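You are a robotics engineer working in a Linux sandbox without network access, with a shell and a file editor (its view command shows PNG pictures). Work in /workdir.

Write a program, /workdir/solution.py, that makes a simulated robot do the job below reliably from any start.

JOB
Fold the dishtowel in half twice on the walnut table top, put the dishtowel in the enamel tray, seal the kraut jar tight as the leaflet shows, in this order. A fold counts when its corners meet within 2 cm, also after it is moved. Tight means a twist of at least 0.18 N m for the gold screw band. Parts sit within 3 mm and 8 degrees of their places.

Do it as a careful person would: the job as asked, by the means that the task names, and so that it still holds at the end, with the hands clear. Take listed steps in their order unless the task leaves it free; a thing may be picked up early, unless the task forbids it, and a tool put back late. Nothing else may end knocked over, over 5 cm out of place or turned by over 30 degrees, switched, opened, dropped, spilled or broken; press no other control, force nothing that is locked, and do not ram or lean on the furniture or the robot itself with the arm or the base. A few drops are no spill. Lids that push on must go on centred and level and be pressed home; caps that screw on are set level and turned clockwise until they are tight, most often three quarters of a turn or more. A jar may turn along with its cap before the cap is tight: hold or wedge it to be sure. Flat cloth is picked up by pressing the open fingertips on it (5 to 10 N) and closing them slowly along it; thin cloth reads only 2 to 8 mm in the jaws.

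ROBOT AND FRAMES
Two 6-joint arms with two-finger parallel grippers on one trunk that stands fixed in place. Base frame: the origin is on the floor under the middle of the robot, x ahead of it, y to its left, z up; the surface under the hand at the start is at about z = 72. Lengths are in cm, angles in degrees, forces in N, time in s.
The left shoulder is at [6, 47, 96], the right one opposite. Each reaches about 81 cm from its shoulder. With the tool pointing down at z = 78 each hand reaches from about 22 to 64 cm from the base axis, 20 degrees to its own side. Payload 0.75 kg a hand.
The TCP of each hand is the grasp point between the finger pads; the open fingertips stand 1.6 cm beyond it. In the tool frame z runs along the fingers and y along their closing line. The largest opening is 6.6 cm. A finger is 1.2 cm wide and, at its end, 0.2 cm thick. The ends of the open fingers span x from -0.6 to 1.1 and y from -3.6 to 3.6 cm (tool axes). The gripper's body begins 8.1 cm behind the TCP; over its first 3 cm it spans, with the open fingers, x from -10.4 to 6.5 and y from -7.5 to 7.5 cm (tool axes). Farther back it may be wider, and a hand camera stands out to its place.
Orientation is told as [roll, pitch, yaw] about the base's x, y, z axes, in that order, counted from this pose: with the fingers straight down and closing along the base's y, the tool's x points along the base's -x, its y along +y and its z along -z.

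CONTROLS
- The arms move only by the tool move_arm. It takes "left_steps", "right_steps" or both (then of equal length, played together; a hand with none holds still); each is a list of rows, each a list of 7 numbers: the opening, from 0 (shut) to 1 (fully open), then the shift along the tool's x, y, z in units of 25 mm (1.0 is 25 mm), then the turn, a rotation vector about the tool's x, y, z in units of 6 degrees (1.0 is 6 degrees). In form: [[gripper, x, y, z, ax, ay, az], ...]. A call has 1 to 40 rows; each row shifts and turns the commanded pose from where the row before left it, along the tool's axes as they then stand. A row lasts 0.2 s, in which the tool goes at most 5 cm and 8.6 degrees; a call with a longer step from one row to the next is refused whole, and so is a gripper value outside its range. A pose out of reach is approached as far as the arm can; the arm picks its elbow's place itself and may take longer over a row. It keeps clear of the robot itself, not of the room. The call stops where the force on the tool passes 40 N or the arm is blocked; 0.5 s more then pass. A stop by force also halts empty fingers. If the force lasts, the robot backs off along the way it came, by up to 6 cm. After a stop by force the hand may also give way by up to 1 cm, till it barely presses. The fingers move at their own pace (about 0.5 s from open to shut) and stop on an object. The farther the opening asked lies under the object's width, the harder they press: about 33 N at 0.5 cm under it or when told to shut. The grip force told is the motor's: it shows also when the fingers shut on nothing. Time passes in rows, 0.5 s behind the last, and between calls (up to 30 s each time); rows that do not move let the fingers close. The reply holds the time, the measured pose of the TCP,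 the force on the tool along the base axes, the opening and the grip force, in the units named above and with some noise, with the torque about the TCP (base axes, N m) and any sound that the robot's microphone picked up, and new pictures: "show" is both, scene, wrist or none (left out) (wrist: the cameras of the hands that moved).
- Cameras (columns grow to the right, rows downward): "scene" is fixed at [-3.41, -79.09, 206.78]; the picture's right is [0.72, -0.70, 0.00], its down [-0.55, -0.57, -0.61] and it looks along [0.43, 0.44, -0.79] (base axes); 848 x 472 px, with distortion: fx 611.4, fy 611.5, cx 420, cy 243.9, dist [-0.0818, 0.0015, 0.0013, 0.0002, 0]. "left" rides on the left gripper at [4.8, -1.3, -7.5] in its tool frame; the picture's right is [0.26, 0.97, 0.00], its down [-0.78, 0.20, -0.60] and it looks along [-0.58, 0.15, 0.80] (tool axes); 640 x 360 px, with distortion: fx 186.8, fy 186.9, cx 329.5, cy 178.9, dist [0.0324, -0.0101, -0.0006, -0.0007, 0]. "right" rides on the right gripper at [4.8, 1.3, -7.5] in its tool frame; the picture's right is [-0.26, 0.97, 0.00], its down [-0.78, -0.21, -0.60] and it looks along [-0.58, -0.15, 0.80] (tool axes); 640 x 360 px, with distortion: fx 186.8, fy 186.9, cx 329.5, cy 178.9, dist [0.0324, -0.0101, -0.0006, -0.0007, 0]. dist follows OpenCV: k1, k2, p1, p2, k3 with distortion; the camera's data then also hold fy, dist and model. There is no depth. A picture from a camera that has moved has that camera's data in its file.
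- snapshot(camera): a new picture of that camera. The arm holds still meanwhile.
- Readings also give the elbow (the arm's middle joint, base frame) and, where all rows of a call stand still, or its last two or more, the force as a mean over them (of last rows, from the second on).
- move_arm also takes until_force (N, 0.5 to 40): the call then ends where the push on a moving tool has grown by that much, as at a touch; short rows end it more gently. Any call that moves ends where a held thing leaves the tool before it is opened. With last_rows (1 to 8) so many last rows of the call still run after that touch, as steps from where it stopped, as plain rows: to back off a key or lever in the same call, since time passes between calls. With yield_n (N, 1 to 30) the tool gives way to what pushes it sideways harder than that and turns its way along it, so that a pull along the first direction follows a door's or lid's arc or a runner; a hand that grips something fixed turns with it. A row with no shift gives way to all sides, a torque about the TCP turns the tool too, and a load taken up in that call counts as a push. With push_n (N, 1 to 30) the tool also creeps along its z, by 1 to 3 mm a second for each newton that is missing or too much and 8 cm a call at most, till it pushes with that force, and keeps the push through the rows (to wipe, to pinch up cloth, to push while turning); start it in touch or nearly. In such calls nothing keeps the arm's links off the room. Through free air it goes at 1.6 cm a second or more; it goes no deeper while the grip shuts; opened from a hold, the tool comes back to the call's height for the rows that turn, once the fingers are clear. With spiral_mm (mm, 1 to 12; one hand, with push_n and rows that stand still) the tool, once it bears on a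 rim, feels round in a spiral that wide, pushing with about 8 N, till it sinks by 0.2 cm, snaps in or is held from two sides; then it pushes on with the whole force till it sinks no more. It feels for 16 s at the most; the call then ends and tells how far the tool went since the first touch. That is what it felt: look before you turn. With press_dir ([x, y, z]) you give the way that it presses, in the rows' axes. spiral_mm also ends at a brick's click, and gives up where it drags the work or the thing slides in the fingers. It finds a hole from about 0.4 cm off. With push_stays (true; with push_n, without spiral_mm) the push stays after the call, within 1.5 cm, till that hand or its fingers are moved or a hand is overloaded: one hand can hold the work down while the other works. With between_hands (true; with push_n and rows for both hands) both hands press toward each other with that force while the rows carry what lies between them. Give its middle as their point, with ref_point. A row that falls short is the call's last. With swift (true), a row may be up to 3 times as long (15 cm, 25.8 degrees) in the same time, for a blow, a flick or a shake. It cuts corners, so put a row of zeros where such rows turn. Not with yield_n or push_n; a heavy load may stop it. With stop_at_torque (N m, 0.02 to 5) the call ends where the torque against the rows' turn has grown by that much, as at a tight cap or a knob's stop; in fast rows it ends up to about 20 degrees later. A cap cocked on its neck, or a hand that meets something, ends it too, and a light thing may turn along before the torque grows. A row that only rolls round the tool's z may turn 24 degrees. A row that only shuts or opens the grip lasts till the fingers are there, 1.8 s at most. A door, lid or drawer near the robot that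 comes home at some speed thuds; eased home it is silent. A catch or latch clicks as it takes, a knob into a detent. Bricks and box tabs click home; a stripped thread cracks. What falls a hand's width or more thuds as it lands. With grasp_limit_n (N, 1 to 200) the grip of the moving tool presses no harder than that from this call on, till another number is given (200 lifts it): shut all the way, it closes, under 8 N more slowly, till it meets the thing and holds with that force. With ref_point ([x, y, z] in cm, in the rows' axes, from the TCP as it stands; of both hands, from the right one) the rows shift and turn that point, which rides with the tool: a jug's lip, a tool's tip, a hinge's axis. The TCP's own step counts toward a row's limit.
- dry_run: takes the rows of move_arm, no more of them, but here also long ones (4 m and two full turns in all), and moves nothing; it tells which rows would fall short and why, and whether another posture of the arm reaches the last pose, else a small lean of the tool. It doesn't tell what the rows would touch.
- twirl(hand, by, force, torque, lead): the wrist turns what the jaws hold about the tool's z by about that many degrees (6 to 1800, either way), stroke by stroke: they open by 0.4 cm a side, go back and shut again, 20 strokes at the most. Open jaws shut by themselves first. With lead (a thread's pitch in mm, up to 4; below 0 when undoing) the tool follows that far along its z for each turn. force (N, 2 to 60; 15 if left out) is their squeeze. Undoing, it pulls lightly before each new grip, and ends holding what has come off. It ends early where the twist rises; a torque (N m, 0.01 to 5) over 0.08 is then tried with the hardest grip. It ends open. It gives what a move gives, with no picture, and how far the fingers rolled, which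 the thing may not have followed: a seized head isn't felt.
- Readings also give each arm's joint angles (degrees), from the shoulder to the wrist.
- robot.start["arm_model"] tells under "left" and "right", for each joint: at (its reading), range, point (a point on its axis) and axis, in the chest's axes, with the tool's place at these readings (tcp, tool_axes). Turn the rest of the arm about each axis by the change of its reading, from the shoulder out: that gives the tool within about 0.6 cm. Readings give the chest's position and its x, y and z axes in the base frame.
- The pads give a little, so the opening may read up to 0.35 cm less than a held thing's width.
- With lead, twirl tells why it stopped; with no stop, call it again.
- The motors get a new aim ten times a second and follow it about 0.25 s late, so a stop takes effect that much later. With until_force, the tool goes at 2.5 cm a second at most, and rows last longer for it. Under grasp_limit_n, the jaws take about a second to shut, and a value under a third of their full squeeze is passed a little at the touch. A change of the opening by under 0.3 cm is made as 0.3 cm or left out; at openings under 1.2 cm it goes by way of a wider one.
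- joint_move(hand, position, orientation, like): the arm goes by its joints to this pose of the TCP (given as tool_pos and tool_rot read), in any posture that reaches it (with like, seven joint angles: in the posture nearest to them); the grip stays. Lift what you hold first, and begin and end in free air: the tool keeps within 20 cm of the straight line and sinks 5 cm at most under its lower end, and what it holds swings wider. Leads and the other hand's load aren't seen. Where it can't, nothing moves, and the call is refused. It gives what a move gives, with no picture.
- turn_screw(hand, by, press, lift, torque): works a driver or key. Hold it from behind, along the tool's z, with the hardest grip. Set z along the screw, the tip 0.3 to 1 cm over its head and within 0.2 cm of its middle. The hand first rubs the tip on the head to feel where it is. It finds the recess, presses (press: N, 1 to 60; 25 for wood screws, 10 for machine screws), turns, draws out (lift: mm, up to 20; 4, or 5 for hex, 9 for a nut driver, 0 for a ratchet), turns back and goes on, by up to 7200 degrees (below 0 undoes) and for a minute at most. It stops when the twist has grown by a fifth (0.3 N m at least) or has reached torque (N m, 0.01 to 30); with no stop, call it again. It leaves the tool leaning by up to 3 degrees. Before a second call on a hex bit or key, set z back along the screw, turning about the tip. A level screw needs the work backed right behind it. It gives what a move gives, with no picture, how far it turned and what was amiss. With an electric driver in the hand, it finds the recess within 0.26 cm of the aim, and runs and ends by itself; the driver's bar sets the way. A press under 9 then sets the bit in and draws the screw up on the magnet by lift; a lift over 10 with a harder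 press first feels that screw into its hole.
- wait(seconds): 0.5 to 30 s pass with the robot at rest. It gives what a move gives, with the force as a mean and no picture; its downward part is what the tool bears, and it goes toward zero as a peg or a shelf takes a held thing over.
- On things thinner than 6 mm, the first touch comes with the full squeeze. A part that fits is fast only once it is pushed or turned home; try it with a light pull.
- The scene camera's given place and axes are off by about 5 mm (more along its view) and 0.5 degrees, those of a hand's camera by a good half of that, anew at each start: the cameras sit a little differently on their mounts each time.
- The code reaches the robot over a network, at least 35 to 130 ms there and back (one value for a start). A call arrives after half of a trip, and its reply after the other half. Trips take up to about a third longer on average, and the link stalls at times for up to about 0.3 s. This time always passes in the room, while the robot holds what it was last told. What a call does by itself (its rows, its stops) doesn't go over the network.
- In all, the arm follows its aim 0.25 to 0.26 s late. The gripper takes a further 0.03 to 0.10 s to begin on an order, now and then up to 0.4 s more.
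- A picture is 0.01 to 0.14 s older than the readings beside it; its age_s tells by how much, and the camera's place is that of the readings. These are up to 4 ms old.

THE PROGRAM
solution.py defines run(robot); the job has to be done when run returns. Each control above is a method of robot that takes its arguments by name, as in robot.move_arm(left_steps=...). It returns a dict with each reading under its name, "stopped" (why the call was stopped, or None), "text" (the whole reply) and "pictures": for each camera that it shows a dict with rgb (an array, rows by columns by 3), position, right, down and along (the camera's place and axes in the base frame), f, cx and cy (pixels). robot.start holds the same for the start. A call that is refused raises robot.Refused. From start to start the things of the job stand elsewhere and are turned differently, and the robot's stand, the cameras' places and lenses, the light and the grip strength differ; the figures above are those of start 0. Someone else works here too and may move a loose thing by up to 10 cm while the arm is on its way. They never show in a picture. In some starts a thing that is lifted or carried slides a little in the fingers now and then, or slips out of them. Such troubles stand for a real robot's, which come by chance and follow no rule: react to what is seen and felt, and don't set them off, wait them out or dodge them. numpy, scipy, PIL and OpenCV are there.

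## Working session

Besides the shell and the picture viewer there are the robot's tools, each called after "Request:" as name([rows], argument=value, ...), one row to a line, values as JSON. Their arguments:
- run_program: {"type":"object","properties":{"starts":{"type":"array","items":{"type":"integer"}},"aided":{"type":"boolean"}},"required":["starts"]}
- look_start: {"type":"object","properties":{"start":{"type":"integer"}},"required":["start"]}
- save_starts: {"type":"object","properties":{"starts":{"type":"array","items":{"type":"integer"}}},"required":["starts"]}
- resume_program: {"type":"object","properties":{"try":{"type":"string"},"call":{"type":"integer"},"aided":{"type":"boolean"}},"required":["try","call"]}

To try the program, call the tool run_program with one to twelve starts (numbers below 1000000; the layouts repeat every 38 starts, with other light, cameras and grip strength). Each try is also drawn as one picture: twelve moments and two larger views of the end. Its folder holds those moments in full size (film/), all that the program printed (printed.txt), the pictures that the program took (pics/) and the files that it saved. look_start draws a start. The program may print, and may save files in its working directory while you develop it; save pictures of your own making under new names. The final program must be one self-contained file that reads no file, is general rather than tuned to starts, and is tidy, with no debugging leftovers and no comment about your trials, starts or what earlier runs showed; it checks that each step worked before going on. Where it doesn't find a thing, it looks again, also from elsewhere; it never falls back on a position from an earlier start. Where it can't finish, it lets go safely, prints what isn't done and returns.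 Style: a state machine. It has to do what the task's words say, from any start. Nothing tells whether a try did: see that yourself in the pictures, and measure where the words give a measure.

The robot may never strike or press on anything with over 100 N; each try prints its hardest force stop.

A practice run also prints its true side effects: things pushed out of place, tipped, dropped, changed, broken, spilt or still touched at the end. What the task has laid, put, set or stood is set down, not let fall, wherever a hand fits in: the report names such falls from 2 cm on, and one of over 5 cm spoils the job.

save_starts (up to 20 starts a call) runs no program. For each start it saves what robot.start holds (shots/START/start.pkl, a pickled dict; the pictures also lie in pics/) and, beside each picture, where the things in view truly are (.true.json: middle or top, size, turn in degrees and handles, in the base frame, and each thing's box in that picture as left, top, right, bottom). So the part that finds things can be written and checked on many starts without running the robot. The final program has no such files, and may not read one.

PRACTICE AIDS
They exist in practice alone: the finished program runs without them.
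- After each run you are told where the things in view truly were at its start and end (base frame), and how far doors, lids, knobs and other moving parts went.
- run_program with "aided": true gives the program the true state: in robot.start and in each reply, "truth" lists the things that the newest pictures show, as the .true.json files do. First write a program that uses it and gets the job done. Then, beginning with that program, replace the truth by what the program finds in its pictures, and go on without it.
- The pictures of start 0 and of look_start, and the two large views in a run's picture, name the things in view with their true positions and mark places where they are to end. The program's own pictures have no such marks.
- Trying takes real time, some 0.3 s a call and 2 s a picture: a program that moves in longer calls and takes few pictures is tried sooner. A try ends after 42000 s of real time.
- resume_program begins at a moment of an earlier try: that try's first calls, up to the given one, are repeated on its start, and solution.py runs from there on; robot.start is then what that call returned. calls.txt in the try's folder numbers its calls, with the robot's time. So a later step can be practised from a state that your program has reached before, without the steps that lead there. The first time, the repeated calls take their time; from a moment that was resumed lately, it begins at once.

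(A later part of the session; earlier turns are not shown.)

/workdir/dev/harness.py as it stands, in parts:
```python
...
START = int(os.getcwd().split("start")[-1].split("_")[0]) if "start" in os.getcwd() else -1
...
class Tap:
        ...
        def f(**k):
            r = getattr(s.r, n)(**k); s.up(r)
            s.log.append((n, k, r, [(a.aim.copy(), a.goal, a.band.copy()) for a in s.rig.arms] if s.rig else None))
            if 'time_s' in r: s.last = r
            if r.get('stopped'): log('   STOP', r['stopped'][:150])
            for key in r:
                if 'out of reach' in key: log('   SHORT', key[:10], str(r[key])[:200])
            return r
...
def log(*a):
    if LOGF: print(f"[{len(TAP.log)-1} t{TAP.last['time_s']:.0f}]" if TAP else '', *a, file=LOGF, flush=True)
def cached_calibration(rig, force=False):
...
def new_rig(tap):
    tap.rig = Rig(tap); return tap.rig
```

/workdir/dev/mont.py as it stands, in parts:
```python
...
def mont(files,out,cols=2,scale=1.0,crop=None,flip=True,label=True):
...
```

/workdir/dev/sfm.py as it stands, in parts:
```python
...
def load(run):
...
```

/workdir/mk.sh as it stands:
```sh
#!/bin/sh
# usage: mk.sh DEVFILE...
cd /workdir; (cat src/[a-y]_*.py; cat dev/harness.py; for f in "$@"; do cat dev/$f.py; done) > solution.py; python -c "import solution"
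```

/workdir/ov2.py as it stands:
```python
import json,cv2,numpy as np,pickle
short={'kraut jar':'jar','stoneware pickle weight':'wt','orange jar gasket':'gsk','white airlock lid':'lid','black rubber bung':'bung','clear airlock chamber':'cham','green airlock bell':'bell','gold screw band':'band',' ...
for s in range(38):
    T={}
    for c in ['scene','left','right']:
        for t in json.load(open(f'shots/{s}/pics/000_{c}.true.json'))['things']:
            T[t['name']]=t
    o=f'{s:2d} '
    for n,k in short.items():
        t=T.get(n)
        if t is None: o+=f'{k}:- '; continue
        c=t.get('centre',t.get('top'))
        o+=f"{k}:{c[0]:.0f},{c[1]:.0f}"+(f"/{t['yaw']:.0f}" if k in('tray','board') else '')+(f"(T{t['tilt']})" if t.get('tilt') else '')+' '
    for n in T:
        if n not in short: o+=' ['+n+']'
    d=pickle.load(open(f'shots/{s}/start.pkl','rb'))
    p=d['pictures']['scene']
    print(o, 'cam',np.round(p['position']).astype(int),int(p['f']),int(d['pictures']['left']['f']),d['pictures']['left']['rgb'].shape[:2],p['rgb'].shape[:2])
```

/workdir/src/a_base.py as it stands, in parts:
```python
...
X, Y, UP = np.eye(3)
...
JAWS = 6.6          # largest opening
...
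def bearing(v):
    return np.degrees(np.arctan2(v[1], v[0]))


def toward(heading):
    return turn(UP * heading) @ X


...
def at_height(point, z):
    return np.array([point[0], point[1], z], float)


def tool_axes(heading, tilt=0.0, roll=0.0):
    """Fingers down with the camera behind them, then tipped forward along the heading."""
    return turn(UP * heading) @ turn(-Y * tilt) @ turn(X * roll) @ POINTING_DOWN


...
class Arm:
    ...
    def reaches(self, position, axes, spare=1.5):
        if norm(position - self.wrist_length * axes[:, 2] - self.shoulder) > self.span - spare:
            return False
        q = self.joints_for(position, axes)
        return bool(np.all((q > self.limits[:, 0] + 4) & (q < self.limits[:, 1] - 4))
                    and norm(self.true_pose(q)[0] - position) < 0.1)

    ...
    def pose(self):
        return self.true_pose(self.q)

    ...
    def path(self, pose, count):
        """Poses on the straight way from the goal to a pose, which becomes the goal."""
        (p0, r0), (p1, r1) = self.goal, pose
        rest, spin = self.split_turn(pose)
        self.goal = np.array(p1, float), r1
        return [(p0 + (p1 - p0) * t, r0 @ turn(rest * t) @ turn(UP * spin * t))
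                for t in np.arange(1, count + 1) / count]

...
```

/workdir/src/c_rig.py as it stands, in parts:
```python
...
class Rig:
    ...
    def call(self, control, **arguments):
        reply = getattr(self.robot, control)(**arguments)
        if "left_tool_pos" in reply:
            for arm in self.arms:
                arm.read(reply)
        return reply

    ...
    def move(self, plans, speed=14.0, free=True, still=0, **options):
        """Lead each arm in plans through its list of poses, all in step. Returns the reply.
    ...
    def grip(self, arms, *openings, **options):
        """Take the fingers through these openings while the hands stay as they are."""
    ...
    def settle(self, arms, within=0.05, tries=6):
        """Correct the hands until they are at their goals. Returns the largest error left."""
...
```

```bash
cd /workdir && python ov2.py | cut -c1-230; cat dev/vis0.py; ls runs/004_start3 runs/004_start3/pics | head -80
```

```text
 0 jar:68,20 wt:48,36 gsk:68,37 lid:51,23 bung:50,29 cham:40,34 bell:58,23 band:54,51 cap:42,32 board:- tray:62,-42/-114 towel:51,-5 table:64,-3  cam [ -3 -79 207] 611 186 (360, 640) (472, 848)
 1 jar:65,22 wt:49,18 gsk:73,34 lid:42,35 bung:60,30(T180) cham:35,14(T91) bell:53,38 band:37,20 cap:34,31 board:67,35/-105 tray:59,-41/-93 towel:51,-5 table:64,-3  cam [ -8 132 210] 611 186 (360, 640) (472, 848)
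 2 jar:62,20 wt:37,21 gsk:62,35 lid:35,28 bung:45,16 cham:62,42 bell:40,38 band:46,24 cap:30,18 board:57,38/-114 tray:51,-46/-73 towel:44,-9 table:59,-8  cam [-15 -73 209] 611 186 (360, 640) (472, 848)
 3 jar:51,30 wt:62,26 gsk:58,46 lid:38,31 bung:66,44 cham:52,52 bell:70,31 band:34,47 cap:29,31 board:52,46/-96 tray:51,-34/-96 towel:46,-0 table:59,2  cam [  0 101 118] 533 186 (360, 640) (472, 848)
 4 jar:57,26 wt:52,34 gsk:55,44 lid:46,31 bung:62,48 cham:26,32 bell:67,26 band:35,26 cap:35,41 board:49,45/-103 tray:53,-38/-89 towel:46,-0 table:59,2  cam [ 11 103 198] 561 186 (360, 640) (472, 848)
 5 jar:53,33 wt:45,55 gsk:56,43 lid:66,47 bung:52,49 cham:38,27 bell:72,31 band:29,36 cap:41,24 board:50,43/-90 tray:- towel:44,-0 table:59,2  [kraut jar leaflet] cam [  2  91 148] 497 186 (360, 640) (472, 848)
 6 jar:60,21 wt:38,21 gsk:56,38 lid:49,20 bung:45,29 cham:33,28 bell:51,46 band:32,36 cap:64,34 board:50,38/-87 tray:44,-44/-79 towel:47,-6 table:59,-3  cam [ 17  16 201] 484 186 (360, 640) (472, 848)
 7 jar:49,30 wt:69,40 gsk:56,45 lid:39,27 bung:53,36(T90) cham:31,43 bell:27,33 band:28,26 cap:68,30 board:50,44/-78 tray:50,-39/-117 towel:43,0 table:59,2  cam [ 30 -98 150] 515 186 (360, 640) (472, 848)
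 8 jar:62,20 wt:46,12 gsk:56,33 lid:43,21 bung:63,38 cham:51,22 bell:37,28 band:31,17 cap:29,34 board:50,34/-105 tray:54,-47/-83 towel:49,-11 table:59,-8  cam [   9 -105  136] 580 186 (360, 640) (472, 848)
 9 jar:59,26 wt:54,55 gsk:57,43 lid:69,42 bung:37,18(T1) cham:40,32 bell:34,32 band:36,50 cap:48,28 board:51,43/-89 tray:54,-39/-70 towel:46,-0 table:59,2  cam [ -3  90 150] 510 186 (360, 640) (472, 848)
10 jar:44,17 wt:54,22 gsk:60,33 lid:27,32 bung:59,40 cham:40,26 bell:62,45 band:31,18 cap:36,36 board:54,33/-89 tray:50,-49/-66 towel:46,-10 table:59,-8  cam [ -5  82 135] 533 186 (360, 640) (472, 848)
11 jar:50,23 wt:34,35 gsk:59,39 lid:30,25 bung:33,16(T65) cham:44,18(T90) bell:61,24 band:36,44 cap:37,21 board:54,42/-124 tray:53,-42/-64 towel:41,-5 table:54,-3  [kraut jar leaflet] cam [  6 -65 184] 587 186 (360, 640) (472, 848
12 jar:49,31 wt:30,57 gsk:52,44 lid:38,32 bung:61,50 cham:45,57 bell:29,32 band:30,41 cap:27,49 board:46,45/-97 tray:45,-34/-120 towel:41,5 table:54,7  [kraut jar leaflet] cam [-20  90 132] 541 186 (360, 640) (472, 848)
13 jar:50,21 wt:54,30 gsk:62,44 lid:38,22 bung:42,16 cham:36,45 bell:24,38 band:29,21 cap:37,35 board:57,42/-69 tray:- towel:41,-5 table:54,-3  cam [ -6 114 170] 600 186 (360, 640) (472, 848)
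14 jar:50,29 wt:68,34 gsk:56,43 lid:61,32 bung:63,40 cham:26,30 bell:37,34 band:56,56 cap:38,24 board:50,43/-90 tray:54,-38/-117 towel:47,-2 table:59,2  cam [  2 -49 181] 566 186 (360, 640) (472, 848)
15 jar:58,15 wt:68,18 gsk:66,31 lid:47,14 bung:43,19 cham:45,40(T180) bell:42,42 band:33,18 cap:40,29 board:- tray:- towel:51,-10 table:64,-8  cam [ 17 100 194] 582 186 (360, 640) (472, 848)
16 jar:55,28 wt:75,44 gsk:56,47 lid:42,28 bung:46,35 cham:28,33 bell:38,38 band:32,25 cap:33,41 board:50,46/-85 tray:- towel:49,-1 table:59,2  cam [ -6  99 192] 570 186 (360, 640) (472, 848)
17 jar:57,26 wt:45,34 gsk:51,48 lid:46,24 bung:61,36 cham:38,34 bell:31,40 band:36,25 cap:27,32 board:45,46/-68 tray:- towel:48,0 table:59,2  [kraut jar leaflet] cam [ -3 101 191] 571 186 (360, 640) (472, 848)
18 jar:60,36 wt:65,59 gsk:60,47 lid:50,36 bung:32,42 cham:53,46(T20) bell:38,46 band:39,36 cap:72,32 board:54,47/-94 tray:61,-35/-111 towel:53,4 table:64,7  cam [ -2  93 212] 566 186 (360, 640) (472, 848)
19 jar:56,26 wt:27,31 gsk:56,43 lid:47,31 bung:40,50 cham:32,22 bell:55,56 band:36,30 cap:37,38 board:50,43/-89 tray:45,-38/-113 towel:46,-0 table:59,2  [kraut jar leaflet] cam [ -7 -54 177] 542 186 (360, 640) (472, 848)
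20 jar:59,31 wt:45,38 gsk:56,52 lid:46,31 bung:66,49 cham:48,54 bell:53,42 band:32,39 cap:34,50 board:51,51/-81 tray:46,-32/-106 towel:46,5 table:59,7  cam [ -7  90 202] 543 186 (360, 640) (472, 848)
21 jar:57,20 wt:48,18 gsk:52,34 lid:35,23 bung:26,34 cham:35,45 bell:73,36 band:26,22 cap:36,49 board:46,35/-95 tray:48,-38/-94 towel:37,-5 table:54,-3  [kraut jar leaflet] cam [  4 -77 179] 580 186 (360, 640) (472, 848)
22 jar:65,26 wt:38,32 gsk:70,42 lid:52,25 bung:44,13(T1) cham:44,34 bell:40,41 band:40,24 cap:47,34 board:- tray:46,-42/-101 towel:51,-5 table:64,-3  cam [ 17  67 179] 442 186 (360, 640) (472, 848)
23 jar:59,28 wt:33,30 gsk:67,43 lid:41,26 bung:26,24 cham:35,37 bell:40,34 band:46,56 cap:28,37 board:61,44/-98 tray:47,-37/-83 towel:43,-0 table:59,2  [kraut jar leaflet] cam [-63 100 223] 611 186 (360, 640) (472, 848)
24 jar:57,29 wt:37,36 gsk:66,44 lid:48,32 bung:47,52 cham:68,28 bell:56,56 band:44,45 cap:42,26 board:60,43/-84 tray:- towel:51,-0 table:64,2  cam [-34 118 213] 611 186 (360, 640) (472, 848)
25 jar:57,26 wt:38,36 gsk:66,44 lid:39,25 bung:55,35 cham:38,44 bell:63,34 band:29,27 cap:45,38 board:60,45/-95 tray:54,-38/-100 towel:43,-1 table:59,2  cam [ 13  77 170] 445 186 (360, 640) (472, 848)
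26 jar:52,22 wt:41,22 gsk:57,34 lid:30,15 bung:35,12 cham:53,12 bell:28,23 band:32,38 cap:45,46 board:51,34/-89 tray:53,-46/-88 towel:46,-10 table:59,-8  cam [-14 -86 209] 611 186 (360, 640) (472, 848)
27 jar:61,22 wt:75,30 gsk:56,33 lid:38,43 bung:37,32 cham:56,12 bell:45,44 band:45,19 cap:31,22 board:50,33/-90 tray:56,-48/-69 towel:46,-10 table:59,-8  cam [ -3  69 214] 543 186 (360, 640) (472, 848)
28 jar:65,25 wt:34,39 gsk:62,38 lid:51,50 bung:51,24 cham:52,19 bell:56,27 band:33,29 cap:38,20 board:- tray:62,-43/-120 towel:51,-5 table:64,-3  cam [ 15  65 175] 439 186 (360, 640) (472, 848)
29 jar:57,34 wt:63,44 gsk:48,48 lid:39,31 bung:42,22(T1) cham:34,18(T90) bell:64,53 band:27,52 cap:56,47 board:42,48/-91 tray:51,-31/-100 towel:41,5 table:54,7  [kraut jar leaflet] cam [  5 101 202] 538 186 (360, 640) (472, 848)
30 jar:53,25 wt:35,42 gsk:56,45 lid:71,38 bung:30,40 cham:41,22 bell:46,24 band:32,28 cap:40,29 board:51,47/-117 tray:42,-37/-108 towel:46,-0 table:59,2  cam [ 18 -91 164] 524 186 (360, 640) (472, 848)
31 jar:49,20 wt:42,33 gsk:62,44 lid:38,20 bung:56,46 cham:29,43 bell:59,14 band:28,27 cap:27,40 board:- tray:50,-42/-109 towel:47,-5 table:54,-3  cam [ 29  98 149] 480 186 (360, 640) (472, 848)
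32 jar:60,20 wt:36,31 gsk:56,33 lid:49,16 bung:52,9 cham:26,20 bell:32,12 band:30,28 cap:56,44 board:50,33/-90 tray:54,-48/-115 towel:46,-10 table:59,-8  cam [   0 -103  130] 596 186 (360, 640) (472, 848)
33 jar:55,26 wt:65,31 gsk:59,46 lid:25,30 bung:65,39 cham:54,35 bell:40,41 band:65,22 cap:44,25 board:53,46/-91 tray:59,-36/-113 towel:50,-1 table:59,2  cam [  6 -48 185] 595 186 (360, 640) (472, 848)
34 jar:60,23 wt:35,28 gsk:62,33 lid:50,20 bung:45,33(T65) cham:69,23 bell:40,41 band:41,16 cap:70,40 board:56,33/-90 tray:- towel:51,-10 table:64,-8  cam [-19 100 232] 611 186 (360, 640) (472, 848)
35 jar:54,16 wt:45,39 gsk:56,31 lid:44,18 bung:62,31 cham:35,31 bell:32,13 band:31,21 cap:60,45 board:50,31/-87 tray:42,-46/-80 towel:42,-11 table:59,-8  cam [  22 -118  196] 611 186 (360, 640) (472, 848)
36 jar:58,26 wt:29,38 gsk:56,43 lid:46,31 bung:56,36 cham:46,50 bell:38,26 band:30,28 cap:72,36 board:50,43/-90 tray:55,-40/-87 towel:42,-1 table:59,2  [kraut jar leaflet] cam [ -30 -106  224] 611 186 (360, 640) (472, 848)
37 jar:60,36 wt:71,50 gsk:57,48 lid:49,31 bung:43,24 cham:38,45 bell:49,57 band:29,33 cap:37,29 board:51,48/-88 tray:54,-29/-83 towel:46,5 table:59,7  cam [-28  85 194] 604 186 (360, 640) (472, 848)
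import numpy as np, cv2
from scipy.spatial.transform import Rotation as Rot
Z=np.array([0,0,1.])
def unit(v): return v/np.linalg.norm(v,axis=-1,keepdims=True)
def rotv(v): return Rot.from_rotvec(v).as_matrix()
class View:
    def __init__(s,pic):
        s.rgb=pic['rgb']; s.img=s.rgb.astype(np.float32)
        s.eye=np.array(pic['position'],float)
        s.axes=Rot.from_matrix(np.array([pic['right'],pic['down'],pic['along']]).T).as_matrix()
        s.K=np.array([[pic['f'],0,pic['cx']],[0,pic.get('fy',pic['f']),pic['cy']],[0,0,1.]]); s.dist=np.array(pic.get('dist',np.zeros(5)),float)
    def project(s,X):
        c=(X-s.eye)@s.axes; d=np.maximum(c[...,2],1e-3); x=c[...,0]/d;y=c[...,1]/d
        k1,k2,p1,p2,k3=s.dist; r=np.minimum(x*x+y*y,4.5); g=1+r*(k1+r*(k2+r*k3))
        return np.stack([s.K[0,0]*(x*g+2*p1*x*y+p2*(r+2*x*x))+s.K[0,2],s.K[1,1]*(y*g+p1*(r+2*y*y)+2*p2*x*y)+s.K[1,2]],-1)
    def rays(s,uv):
        uv=np.asarray(uv,float)
        n=cv2.undistortPointsIter(uv.reshape(-1,1,2),s.K,s.dist,None,None,(3,20,1e-6)).reshape(uv.shape)
        return np.concatenate([n,np.ones(uv.shape[:-1]+(1,))],-1)@s.axes.T
    def on_plane(s,uv,z):
        d=s.rays(uv); return s.eye+d*((z-s.eye[2])/d[...,2:])
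    def sample(s,uv):
        uv=uv.astype(np.float32); sh=uv.shape[:-1]; uv=uv.reshape(sh[0],-1,2)
        return cv2.remap(s.img,uv[...,0],uv[...,1],cv2.INTER_LINEAR,borderMode=cv2.BORDER_REPLICATE).reshape(sh+(3,))
def basis(a):
    u=unit(np.cross(a,[1.,0,0] if abs(a[0])<.8 else [0,1.,0])); return u,np.cross(a,u)
def hidden(X,eye,rings,o,a,eps=.03):
    d=eye-X; d=unit(d); P=X+d*eps*3-o
    h=P@a; dh=d@a; dh=np.where(abs(dh)<1e-6,1e-6,dh); Pr=P-h[:,None]*a; dr=d-dh[:,None]*a
    tm=-(Pr*dr).sum(1)/np.maximum((dr*dr).sum(1),1e-9)
    out=np.zeros(len(X),bool)
    rad=lambda t:np.linalg.norm(Pr+t[:,None]*dr,axis=1)
    for ri,ro,z0,z1 in rings:
        ta=(z0+eps-h)/dh;tb=(z1-eps-h)/dh; t0=np.maximum(np.minimum(ta,tb),0);t1=np.maximum(ta,tb)
        out|=(t1>t0)&(rad(np.clip(tm,t0,t1))<ro-eps)&(np.maximum(rad(t0),rad(t1))>ri+eps)
    return out
def edge_search(v,X,T,reach,thr=6.):
    uv=v.project(X); t=unit(v.project(X+.01*T)-uv); n=np.stack([-t[:,1],t[:,0]],1)
    s=np.arange(-reach-1,reach+1.01,.5)
    P=uv[:,None,None]+s[None,:,None,None]*n[:,None,None]+np.array([-1.2,0,1.2])[None,None,:,None]*t[:,None,None]
    c=v.sample(P).mean(2); g=np.linalg.norm(c[:,2:]-c[:,:-2],axis=2); s=s[1:-1]
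    pk=(g[:,1:-1]>=g[:,2:])&(g[:,1:-1]>g[:,:-2])
    sc=pk*np.sqrt(g[:,1:-1])*np.exp(-.5*(s[1:-1]/reach)**2); i=sc.argmax(1)+1; k=np.arange(len(X))
    a,b,c2=g[k,i-1],g[k,i],g[k,i+1]
    off=s[i]+.25*(a-c2)/np.minimum(a-2*b+c2,-1e-6)
    H,W=v.img.shape[:2]
    ok=(sc.max(1)>0)&(b>thr)&(uv[:,0]>3)&(uv[:,0]<W-4)&(uv[:,1]>3)&(uv[:,1]<H-4)
    return uv+np.clip(off,-reach,reach)[:,None]*n,n,ok*np.minimum(b/30,1)
runs/004_start3:
calls.txt
film
film.png
log.pkl
pics
printed.txt
solution.py

runs/004_start3/pics:
000_left.json
000_left.png
000_right.json
000_right.png
000_scene.json
000_scene.png
003_left.json
003_left.png
004_left.json
004_left.png
008_left.json
008_left.png
009_left.json
009_left.png
013_left.json
013_left.png
014_left.json
014_left.png
018_left.json
018_left.png
020_left.json
020_left.png
023_left.json
023_left.png
025_left.json
025_left.png
029_left.json
029_left.png
030_left.json
030_left.png
034_left.json
034_left.png
035_left.json
035_left.png
039_left.json
039_left.png
040_left.json
040_left.png
044_left.json
044_left.png
045_left.json
045_left.png
```

```bash
cd /workdir && cat dev/geo.py | head -60; cat dev/mont.py; python - <<'E'
import cv2,glob,numpy as np
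fs=sorted(glob.glob('runs/004_start3/pics/*_left.png'))[1:]
print(len(fs),[f[-12:-9] for f in fs])
ims=[cv2.imread(f)[20:260,200:520][::-1,::-1] for f in fs[:20]]
ims+=[ims[0]*0]*(-len(ims)%5)
cv2.imwrite('v/a.png',np.vstack([np.hstack(ims[i:i+5]) for i in range(0,len(ims),5)]))
E
```

```text
# calibrate profiles on close-ups
import pickle,sys,glob
from vis0 import *
from scipy.optimize import least_squares
from mont import mont
NAMES=dict(weight='stoneware pickle weight',gasket='orange jar gasket',lid='white airlock lid',bung='black rubber bung',chamber='clear airlock chamber',bell='green airlock bell',band='gold screw band',cap='red airlock cap',jar='kraut jar')
# rings as functions of parameters
MOD=dict(
 weight=(dict(z1=.8,rk=.5),lambda p:[(0,1.78,0,p['z1']),(0,p['rk'],p['z1'],1.98)]),
 gasket=(dict(ri=2.1),lambda p:[(p['ri'],2.55,0,.4)]),
 lid=(dict(z0=.5,z1=.9,rb=1.15,rh=.67,rp=1.8),lambda p:[(p['rh'],p['rp'],0,p['z0']),(p['rh'],2.55,p['z0'],p['z1']),(p['rh'],p['rb'],p['z1'],2.0)]),
 bung=(dict(rs=.62,z1=1.0,rh=.4),lambda p:[(p['rh'],p['rs'],0,p['z1']),(p['rh'],1.1,p['z1'],1.9)]),
 chamber=(dict(rs=.35,z1=1.3,z2=1.6,ri=1.35,rt=.4,zt=4.4),lambda p:[(0,p['rs'],0,p['z1']),(0,1.6,p['z1'],p['z2']),(p['ri'],1.6,p['z2'],5.1),(0,p['rt'],p['z2'],p['zt'])]),
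 bell=(dict(r=.95),lambda p:[(0,p['r'],0,3.05)]),
 band=(dict(ri=1.7,r=2.85),lambda p:[(2.6,p['r'],0,1.7),(p['ri'],p['r'],1.7,1.9)]),
 cap=(dict(r=1.9),lambda p:[(0,p['r'],0,1.58)]),
 jar=(dict(zs=11.2,rl=2.05,ri=1.9,zn=9.8,zb=8.0),lambda p:[(0,4.1,0.3,p['zb']),(p['ri'],2.55,p['zn'],p['zs']),(p['ri'],p['rl'],p['zs'],11.5)]),
)
def samples(rings,o,a,eye,clear=False):
    S=[];th=np.linspace(0,2*np.pi,60,endpoint=False)
    for k,(ri,ro,z0,z1) in enumerate(rings):
        for j,r in((0,ri),(1,ro)):
            if r==0: continue
            for m,z in((2,z0),(3,z1)):
                if any(i!=k and q[j]==r and z in q[2:] for i,q in enumerate(rings)): continue
                S+=[(k,j,0,m,t) for t in th[::1 if r>1 else 2]]
        n=max(1,int((z1-z0)/.2))
        S+=[(k,1,sg,0,(i+.5)/n) for sg in(1,-1) for i in range(n)]
    return np.array(S)
def points(S,rings,o,a,eye):
    rg=np.array(rings,float); k=S[:,0].astype(int); r=rg[k,S[:,1].astype(int)]; limb=S[:,2]!=0
    z=np.where(limb,rg[k,2]+S[:,4]*(rg[k,3]-rg[k,2]),rg[k,S[:,3].astype(int)])
    e=eye-o; e=e-(e@a)*a; D=np.linalg.norm(e); u=e/D; w=np.cross(a,u)
    t=np.where(limb,S[:,2]*np.arccos(np.minimum(r/D,1)),S[:,4])
    X=o+z[:,None]*a+r[:,None]*(np.cos(t)[:,None]*u+np.sin(t)[:,None]*w)
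    T=np.where(limb[:,None],a,-np.sin(t)[:,None]*u+np.cos(t)[:,None]*w)
    return X,T,~(limb&(r>=D))
def align(v,rings,o,a,clear,span=1.6):
    S=samples(rings,o,a,v.eye); X,T,ok=points(S,rings,o,a,v.eye); ok&=~hidden(X,v.eye,rings,o,a); X=X[ok];T=T[ok]
    g=cv2.GaussianBlur(v.img,(0,0),1.); gx=cv2.Sobel(g,-1,1,0)/8;gy=cv2.Sobel(g,-1,0,1)/8
    best=(-1,)
    ray=unit(o-v.eye); u,w=basis(ray)
    for dd in(-1,-.5,0,.5,1):
        Xs=X+dd*ray; uv=v.project(Xs); t=unit(v.project(Xs+.01*T)-uv); n=np.stack([-t[:,1],t[:,0]],1)
        m=np.arange(-24,25); iu=np.clip(np.round(uv[:,0,None,None]+m[None,None,:]).astype(int),0,639); iv=np.clip(np.round(uv[:,1,None,None]+m[None,:,None]).astype(int),0,359)
        sc=np.minimum(np.linalg.norm(gx[iv,iu]*n[:,0,None,None,None]+gy[iv,iu]*n[:,1,None,None,None],axis=-1),15).mean(0)
        j,i=np.unravel_index(sc.argmax(),sc.shape)
        if sc.max()>best[0]: best=(sc.max(),dd,m[i],m[j])
    c=o+a*rings[-1][3]*.7+best[1]*ray; r=unit(v.rays(v.project(c)+best[2:]))
    return o+(v.eye+r*np.linalg.norm(c-v.eye)-c)+best[1]*ray
if __name__=='__main__':
    tiles=[]
    order=['weight','gasket','lid','bung','chamber','bell','band','cap','jar']
    D={n:[] for n in order}
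    for run in['004_start3','004_start1']:
        L=pickle.load(open(f'../runs/{run}/log.pkl','rb')); T={t['name']:t for t in L[0][2]['truth']}
        pics=[r['pictures']['left'] for n,k,r in L[1:] if r.get('pictures')]
        for i,pic in enumerate(pics):
            n=order[i//2]; t=T[NAMES[n]]; a=Z;o=np.array(t['centre'][:2]+[t['foot_top_z'][0]])
            if t['tilt']==180: a=-Z;o[2]=t['foot_top_z'][1]
import cv2,numpy as np,sys,glob
def mont(files,out,cols=2,scale=1.0,crop=None,flip=True,label=True):
    ims=[]
    for f in files:
        i=cv2.imread(f) if isinstance(f,str) else f
        if flip and not (isinstance(f,str) and 'scene' in f): i=i[::-1,::-1]
        if crop: i=i[crop[1]:crop[3],crop[0]:crop[2]]
        i=cv2.resize(np.ascontiguousarray(i),None,fx=scale,fy=scale,interpolation=cv2.INTER_CUBIC if scale>1 else cv2.INTER_AREA)
        if label and isinstance(f,str): cv2.putText(i,f.split('/')[-1][:-4],(3,14),0,.5,(0,255,255),1)
        ims.append(i)
    H=max(i.shape[0] for i in ims);W=max(i.shape[1] for i in ims)
    ims=[cv2.copyMakeBorder(i,0,H-i.shape[0],0,W-i.shape[1],0) for i in ims]
    while len(ims)%cols: ims.append(np.zeros_like(ims[0]))
    cv2.imwrite(out,np.vstack([np.hstack(ims[i:i+cols]) for i in range(0,len(ims),cols)]))
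18 ['003', '004', '008', '009', '013', '014', '018', '020', '023', '025', '029', '030', '034', '035', '039', '040', '044', '045']
```

View /workdir/v/a.png

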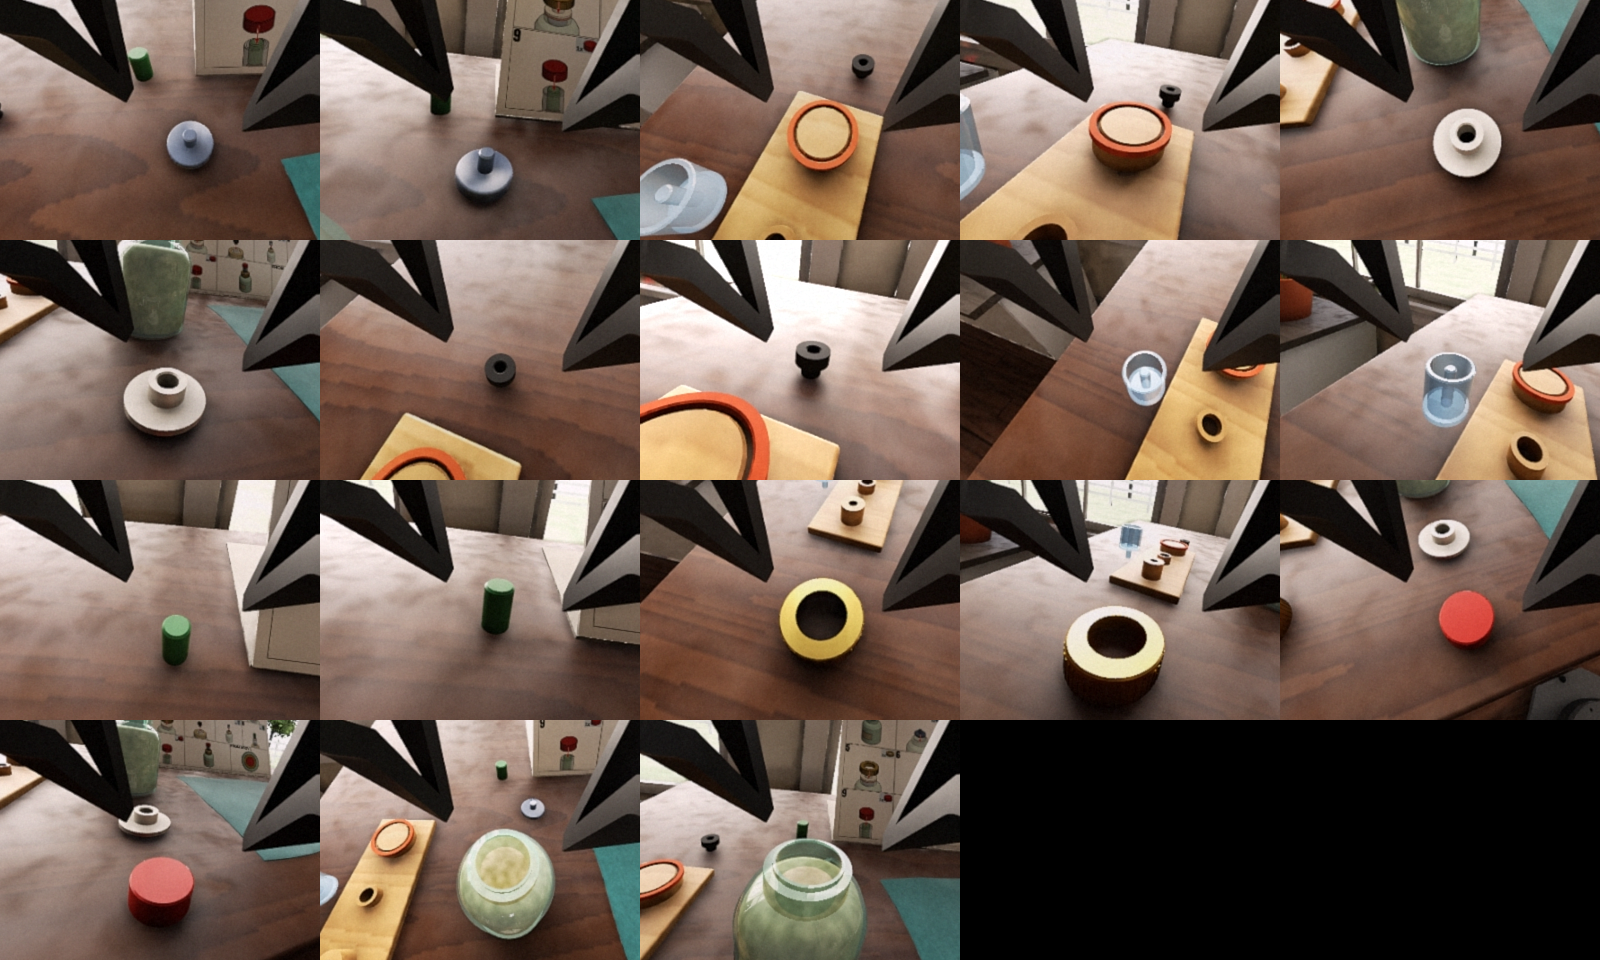

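```bash
cd /workdir && ls runs/003_start19/pics runs/004_start19/pics | grep png | tr '\n' ' '; python - <<'E'
import sys; sys.path.insert(0,'dev')
from mont import mont
import glob
fs=sorted(glob.glob('runs/004_start19/pics/*.png'))[3:]
mont(fs[:6],'v/a.png',cols=2,scale=1.3)
E
```

```text
000_left.png 000_right.png 000_scene.png 001_right.png 002_right.png 003_right.png 004_right.png 005_right.png 007_right.png 008_right.png 008_scene.png 009_left.png 010_left.png 011_left.png 000_left.png 000_right.png 000_scene.png 003_left.png 005_left.png 006_left.png 007_left.png 008_left.png 009_left.png 
```

View /workdir/v/a.png

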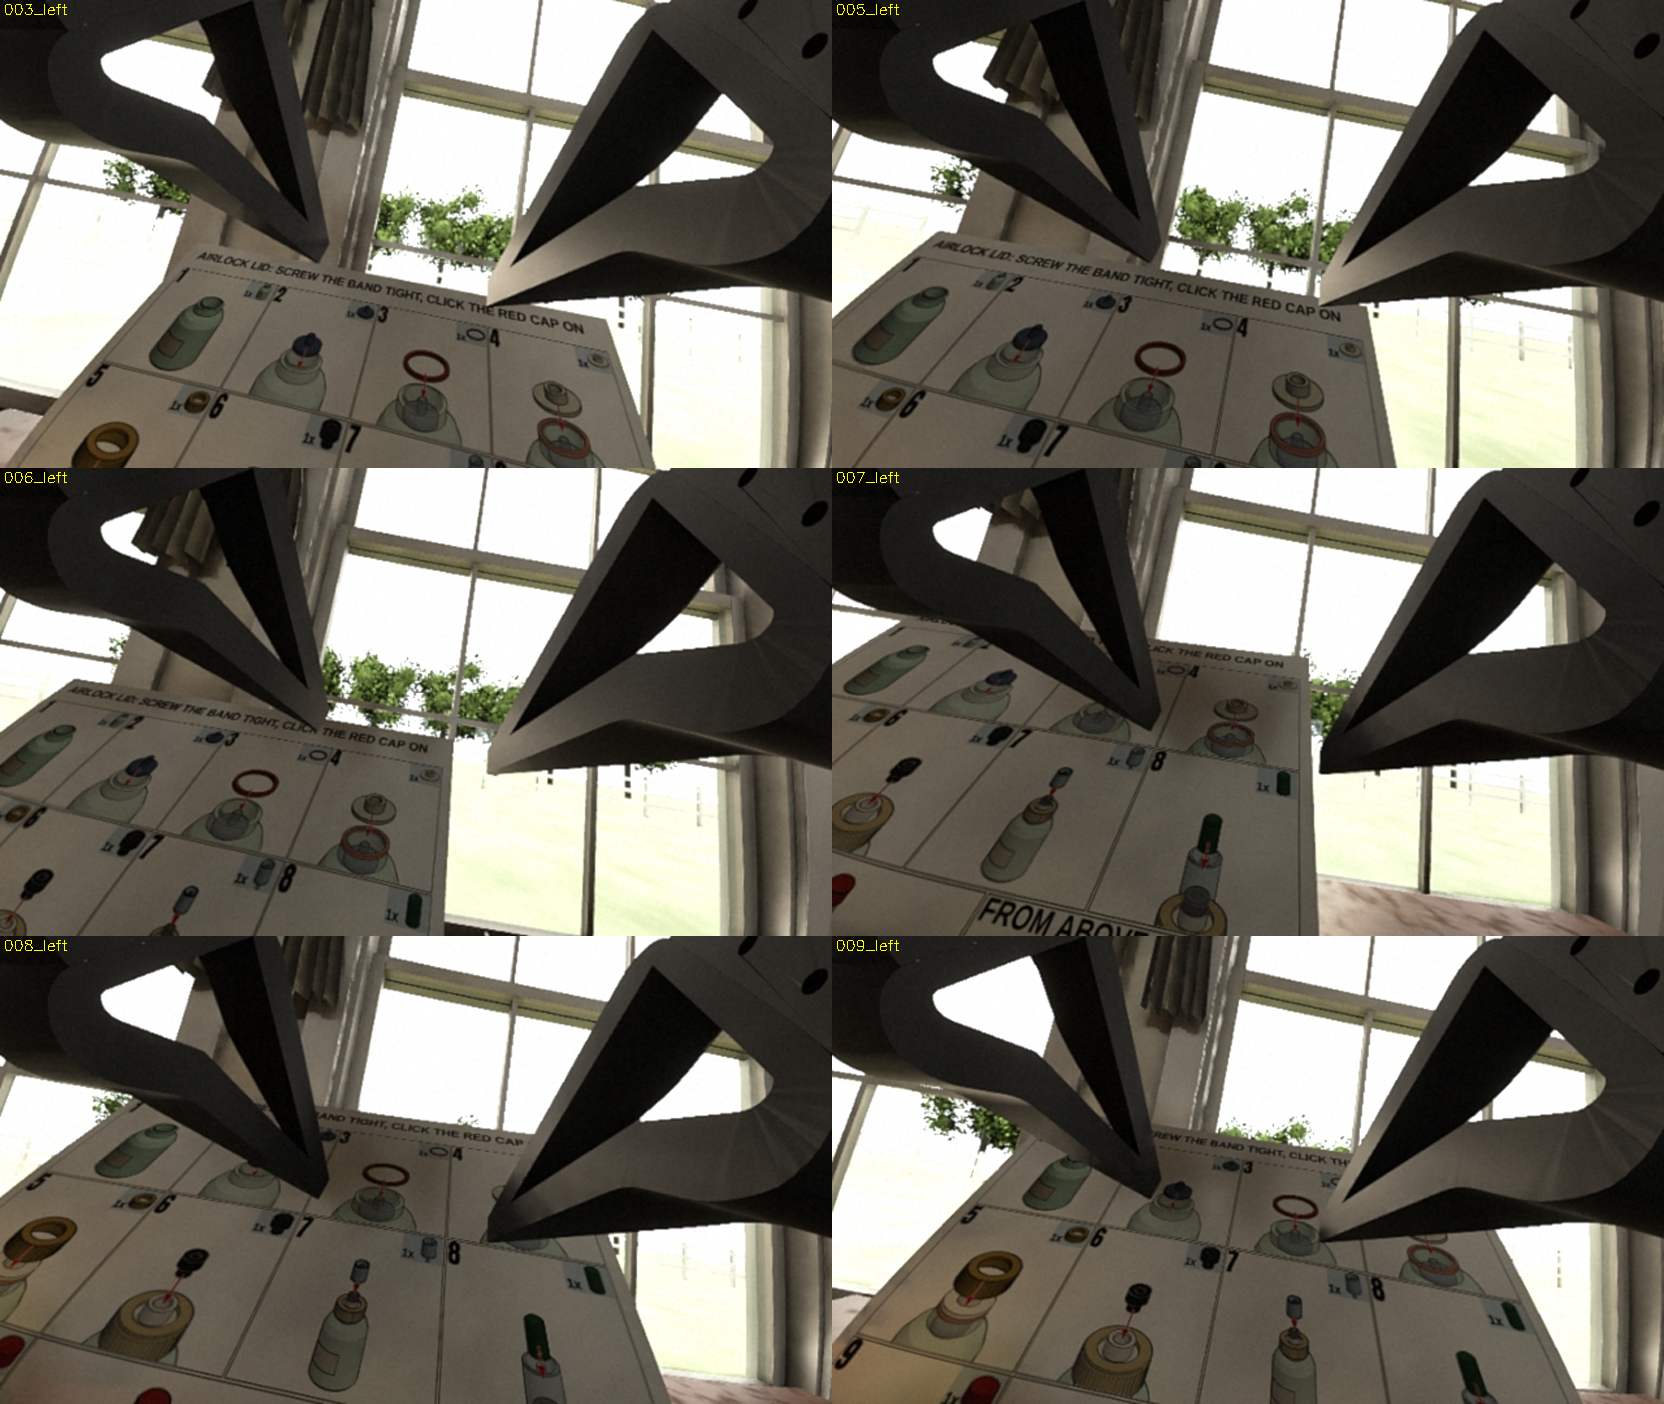

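```bash
cd /workdir && python - <<'E'
import json
for s in range(38):
    T={}
    for c in ['scene','left','right']:
        for t in json.load(open(f'shots/{s}/pics/000_{c}.true.json'))['things']: T[t['name']]=t
    t=T.get('kraut jar leaflet')
    if t: print(s,{k:v for k,v in t.items() if k not in('name','box')},T['dishtowel']['centre'],T['walnut table top']['top'])
E
python - <<'E'
import pickle,numpy as np
d=pickle.load(open('/workdir/shots/3/start.pkl','rb')); print(d['arm_model']['left']['range']); print(np.round(d['arm_model']['left']['point'],1).tolist())
E
tail -c 1500 runs/019_start4/printed.txt; cat runs/019_start4/calls.txt | tail -3 | cut -c1-200
```

```text
5 {'centre': [75.6, -0.2, 85.3], 'size': [42.0, 19.3, 26.5], 'yaw': -83.0, 'tilt': 0, 'foot_top_z': [72.0, 98.5]} [44.2, -0.2, 72.1] [59.0, 2.0, 72.0]
11 {'centre': [74.2, -0.6, 85.3], 'size': [42.0, 19.3, 26.5], 'yaw': -94.0, 'tilt': 0, 'foot_top_z': [72.0, 98.5]} [40.9, -5.1, 72.1] [54.0, -3.0, 72.0]
12 {'centre': [67.4, 15.8, 85.3], 'size': [42.0, 19.3, 26.5], 'yaw': -91.0, 'tilt': 0, 'foot_top_z': [72.0, 98.5]} [40.9, 4.9, 72.1] [54.0, 7.0, 72.0]
17 {'centre': [75.6, 3.5, 85.3], 'size': [42.0, 19.3, 26.5], 'yaw': -94.0, 'tilt': 0, 'foot_top_z': [72.0, 98.5]} [47.6, 0.1, 72.1] [59.0, 2.0, 72.0]
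19 {'centre': [75.1, 15.9, 85.3], 'size': [42.0, 19.3, 26.5], 'yaw': -97.0, 'tilt': 0, 'foot_top_z': [72.0, 98.5]} [45.9, -0.1, 72.1] [59.0, 2.0, 72.0]
21 {'centre': [75.1, 6.8, 85.3], 'size': [42.0, 19.3, 26.5], 'yaw': -87.0, 'tilt': 0, 'foot_top_z': [72.0, 98.5]} [37.2, -4.7, 72.1] [54.0, -3.0, 72.0]
23 {'centre': [76.8, 2.2, 85.3], 'size': [42.0, 19.3, 26.5], 'yaw': -84.0, 'tilt': 0, 'foot_top_z': [72.0, 98.5]} [42.6, -0.5, 72.1] [59.0, 2.0, 72.0]
29 {'centre': [75.4, 7.9, 85.3], 'size': [42.0, 19.3, 26.5], 'yaw': -93.0, 'tilt': 0, 'foot_top_z': [72.0, 98.5]} [40.9, 4.9, 72.1] [54.0, 7.0, 72.0]
36 {'centre': [75.8, -2.3, 85.3], 'size': [42.0, 19.3, 26.5], 'yaw': -91.0, 'tilt': 0, 'foot_top_z': [72.0, 98.5]} [41.6, -1.0, 72.1] [59.0, 2.0, 72.0]
[[-175.0, 175.0], [-104.0, 70.0], [0.0, 0.0], [2.0, 178.0], [-175.0, 175.0], [-105.0, 126.0], [-175.0, 175.0]]
[[6.0, 47.0, -4.8], [6.0, 47.0, 0.0], [6.0, 47.0, 0.0], [16.8, 43.6, 28.4], [35.7, 37.7, 25.5], [45.1, 34.7, 24.0], [45.0, 34.8, 13.6]]
31 88.6 s move_arm
32 90.8 s move_arm
33 95.8 s move_arm
```

```bash
cd /workdir
cat > dev/y1.py <<'E'
def experiment(tap):
    rig=new_rig(tap); cached_calibration(rig,force=True); L,R=rig.arms
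    if START not in (0,2,9,18,22,34): return
    rig.call('snapshot',camera='scene'); j=np.array(tap.T['kraut jar']['centre']); p=at_height(j,82.6); hd=bearing(p-L.shoulder)
    t=next(t for t in range(0,50,5) if L.reaches(p+UP*6,tool_axes(hd,t)) and L.reaches(p,tool_axes(hd,t))); A=tool_axes(hd,t); log('tilt',t)
    rig.move({R:[(np.array([34,-20,92.]),tool_axes(45,20))],L:[(p+UP*8-toward(hd)*3,A)]},still=1,show='wrist')
    rig.move({L:[(p+UP*4,A)]},still=1,show='wrist'); rig.settle([L],.1,2); rig.move({L:[(p,A)]},speed=6,still=1,show='wrist'); rig.settle([L],.1,2)
    rig.grip([L],5.4,4,0,show='wrist'); log('w',L.width,L.pose[0],L.force)
    for k,(dz,f) in enumerate([(.5,0),(.5,3),(.5,6),(1,6)]):
        rig.move({L:[(p+UP*dz,A,None,UP*f)]},speed=4,still=3,free=False,show='wrist'); log(dz,f,L.pose[0]-p,L.force,tap.T['kraut jar'])
    q=p+np.array([-2,-12,0])
    rig.move({L:[(q+UP,A,None,UP*6)]},speed=6,still=2,free=False,show='wrist'); log(L.pose[0]-q,L.force,tap.T['kraut jar'])
    rig.move({L:[(q+UP*.1,A,None,-UP*1)]},speed=3,still=2,free=False,show='wrist'); log(L.pose[0]-q,L.force,tap.T['kraut jar'])
    rig.grip([L],5.5,JAWS); rig.move({L:[(q+UP*7,A)]},speed=6,show='both'); log(tap.T['kraut jar'])
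    c=at_height(q,83)+np.array([-6,-11,0]); rig.move({R:[(c+UP*6,tool_axes(55,55)),(c,tool_axes(55,70))]},still=1,show='wrist')
E
./mk.sh y1
```

```text
(no output)
```

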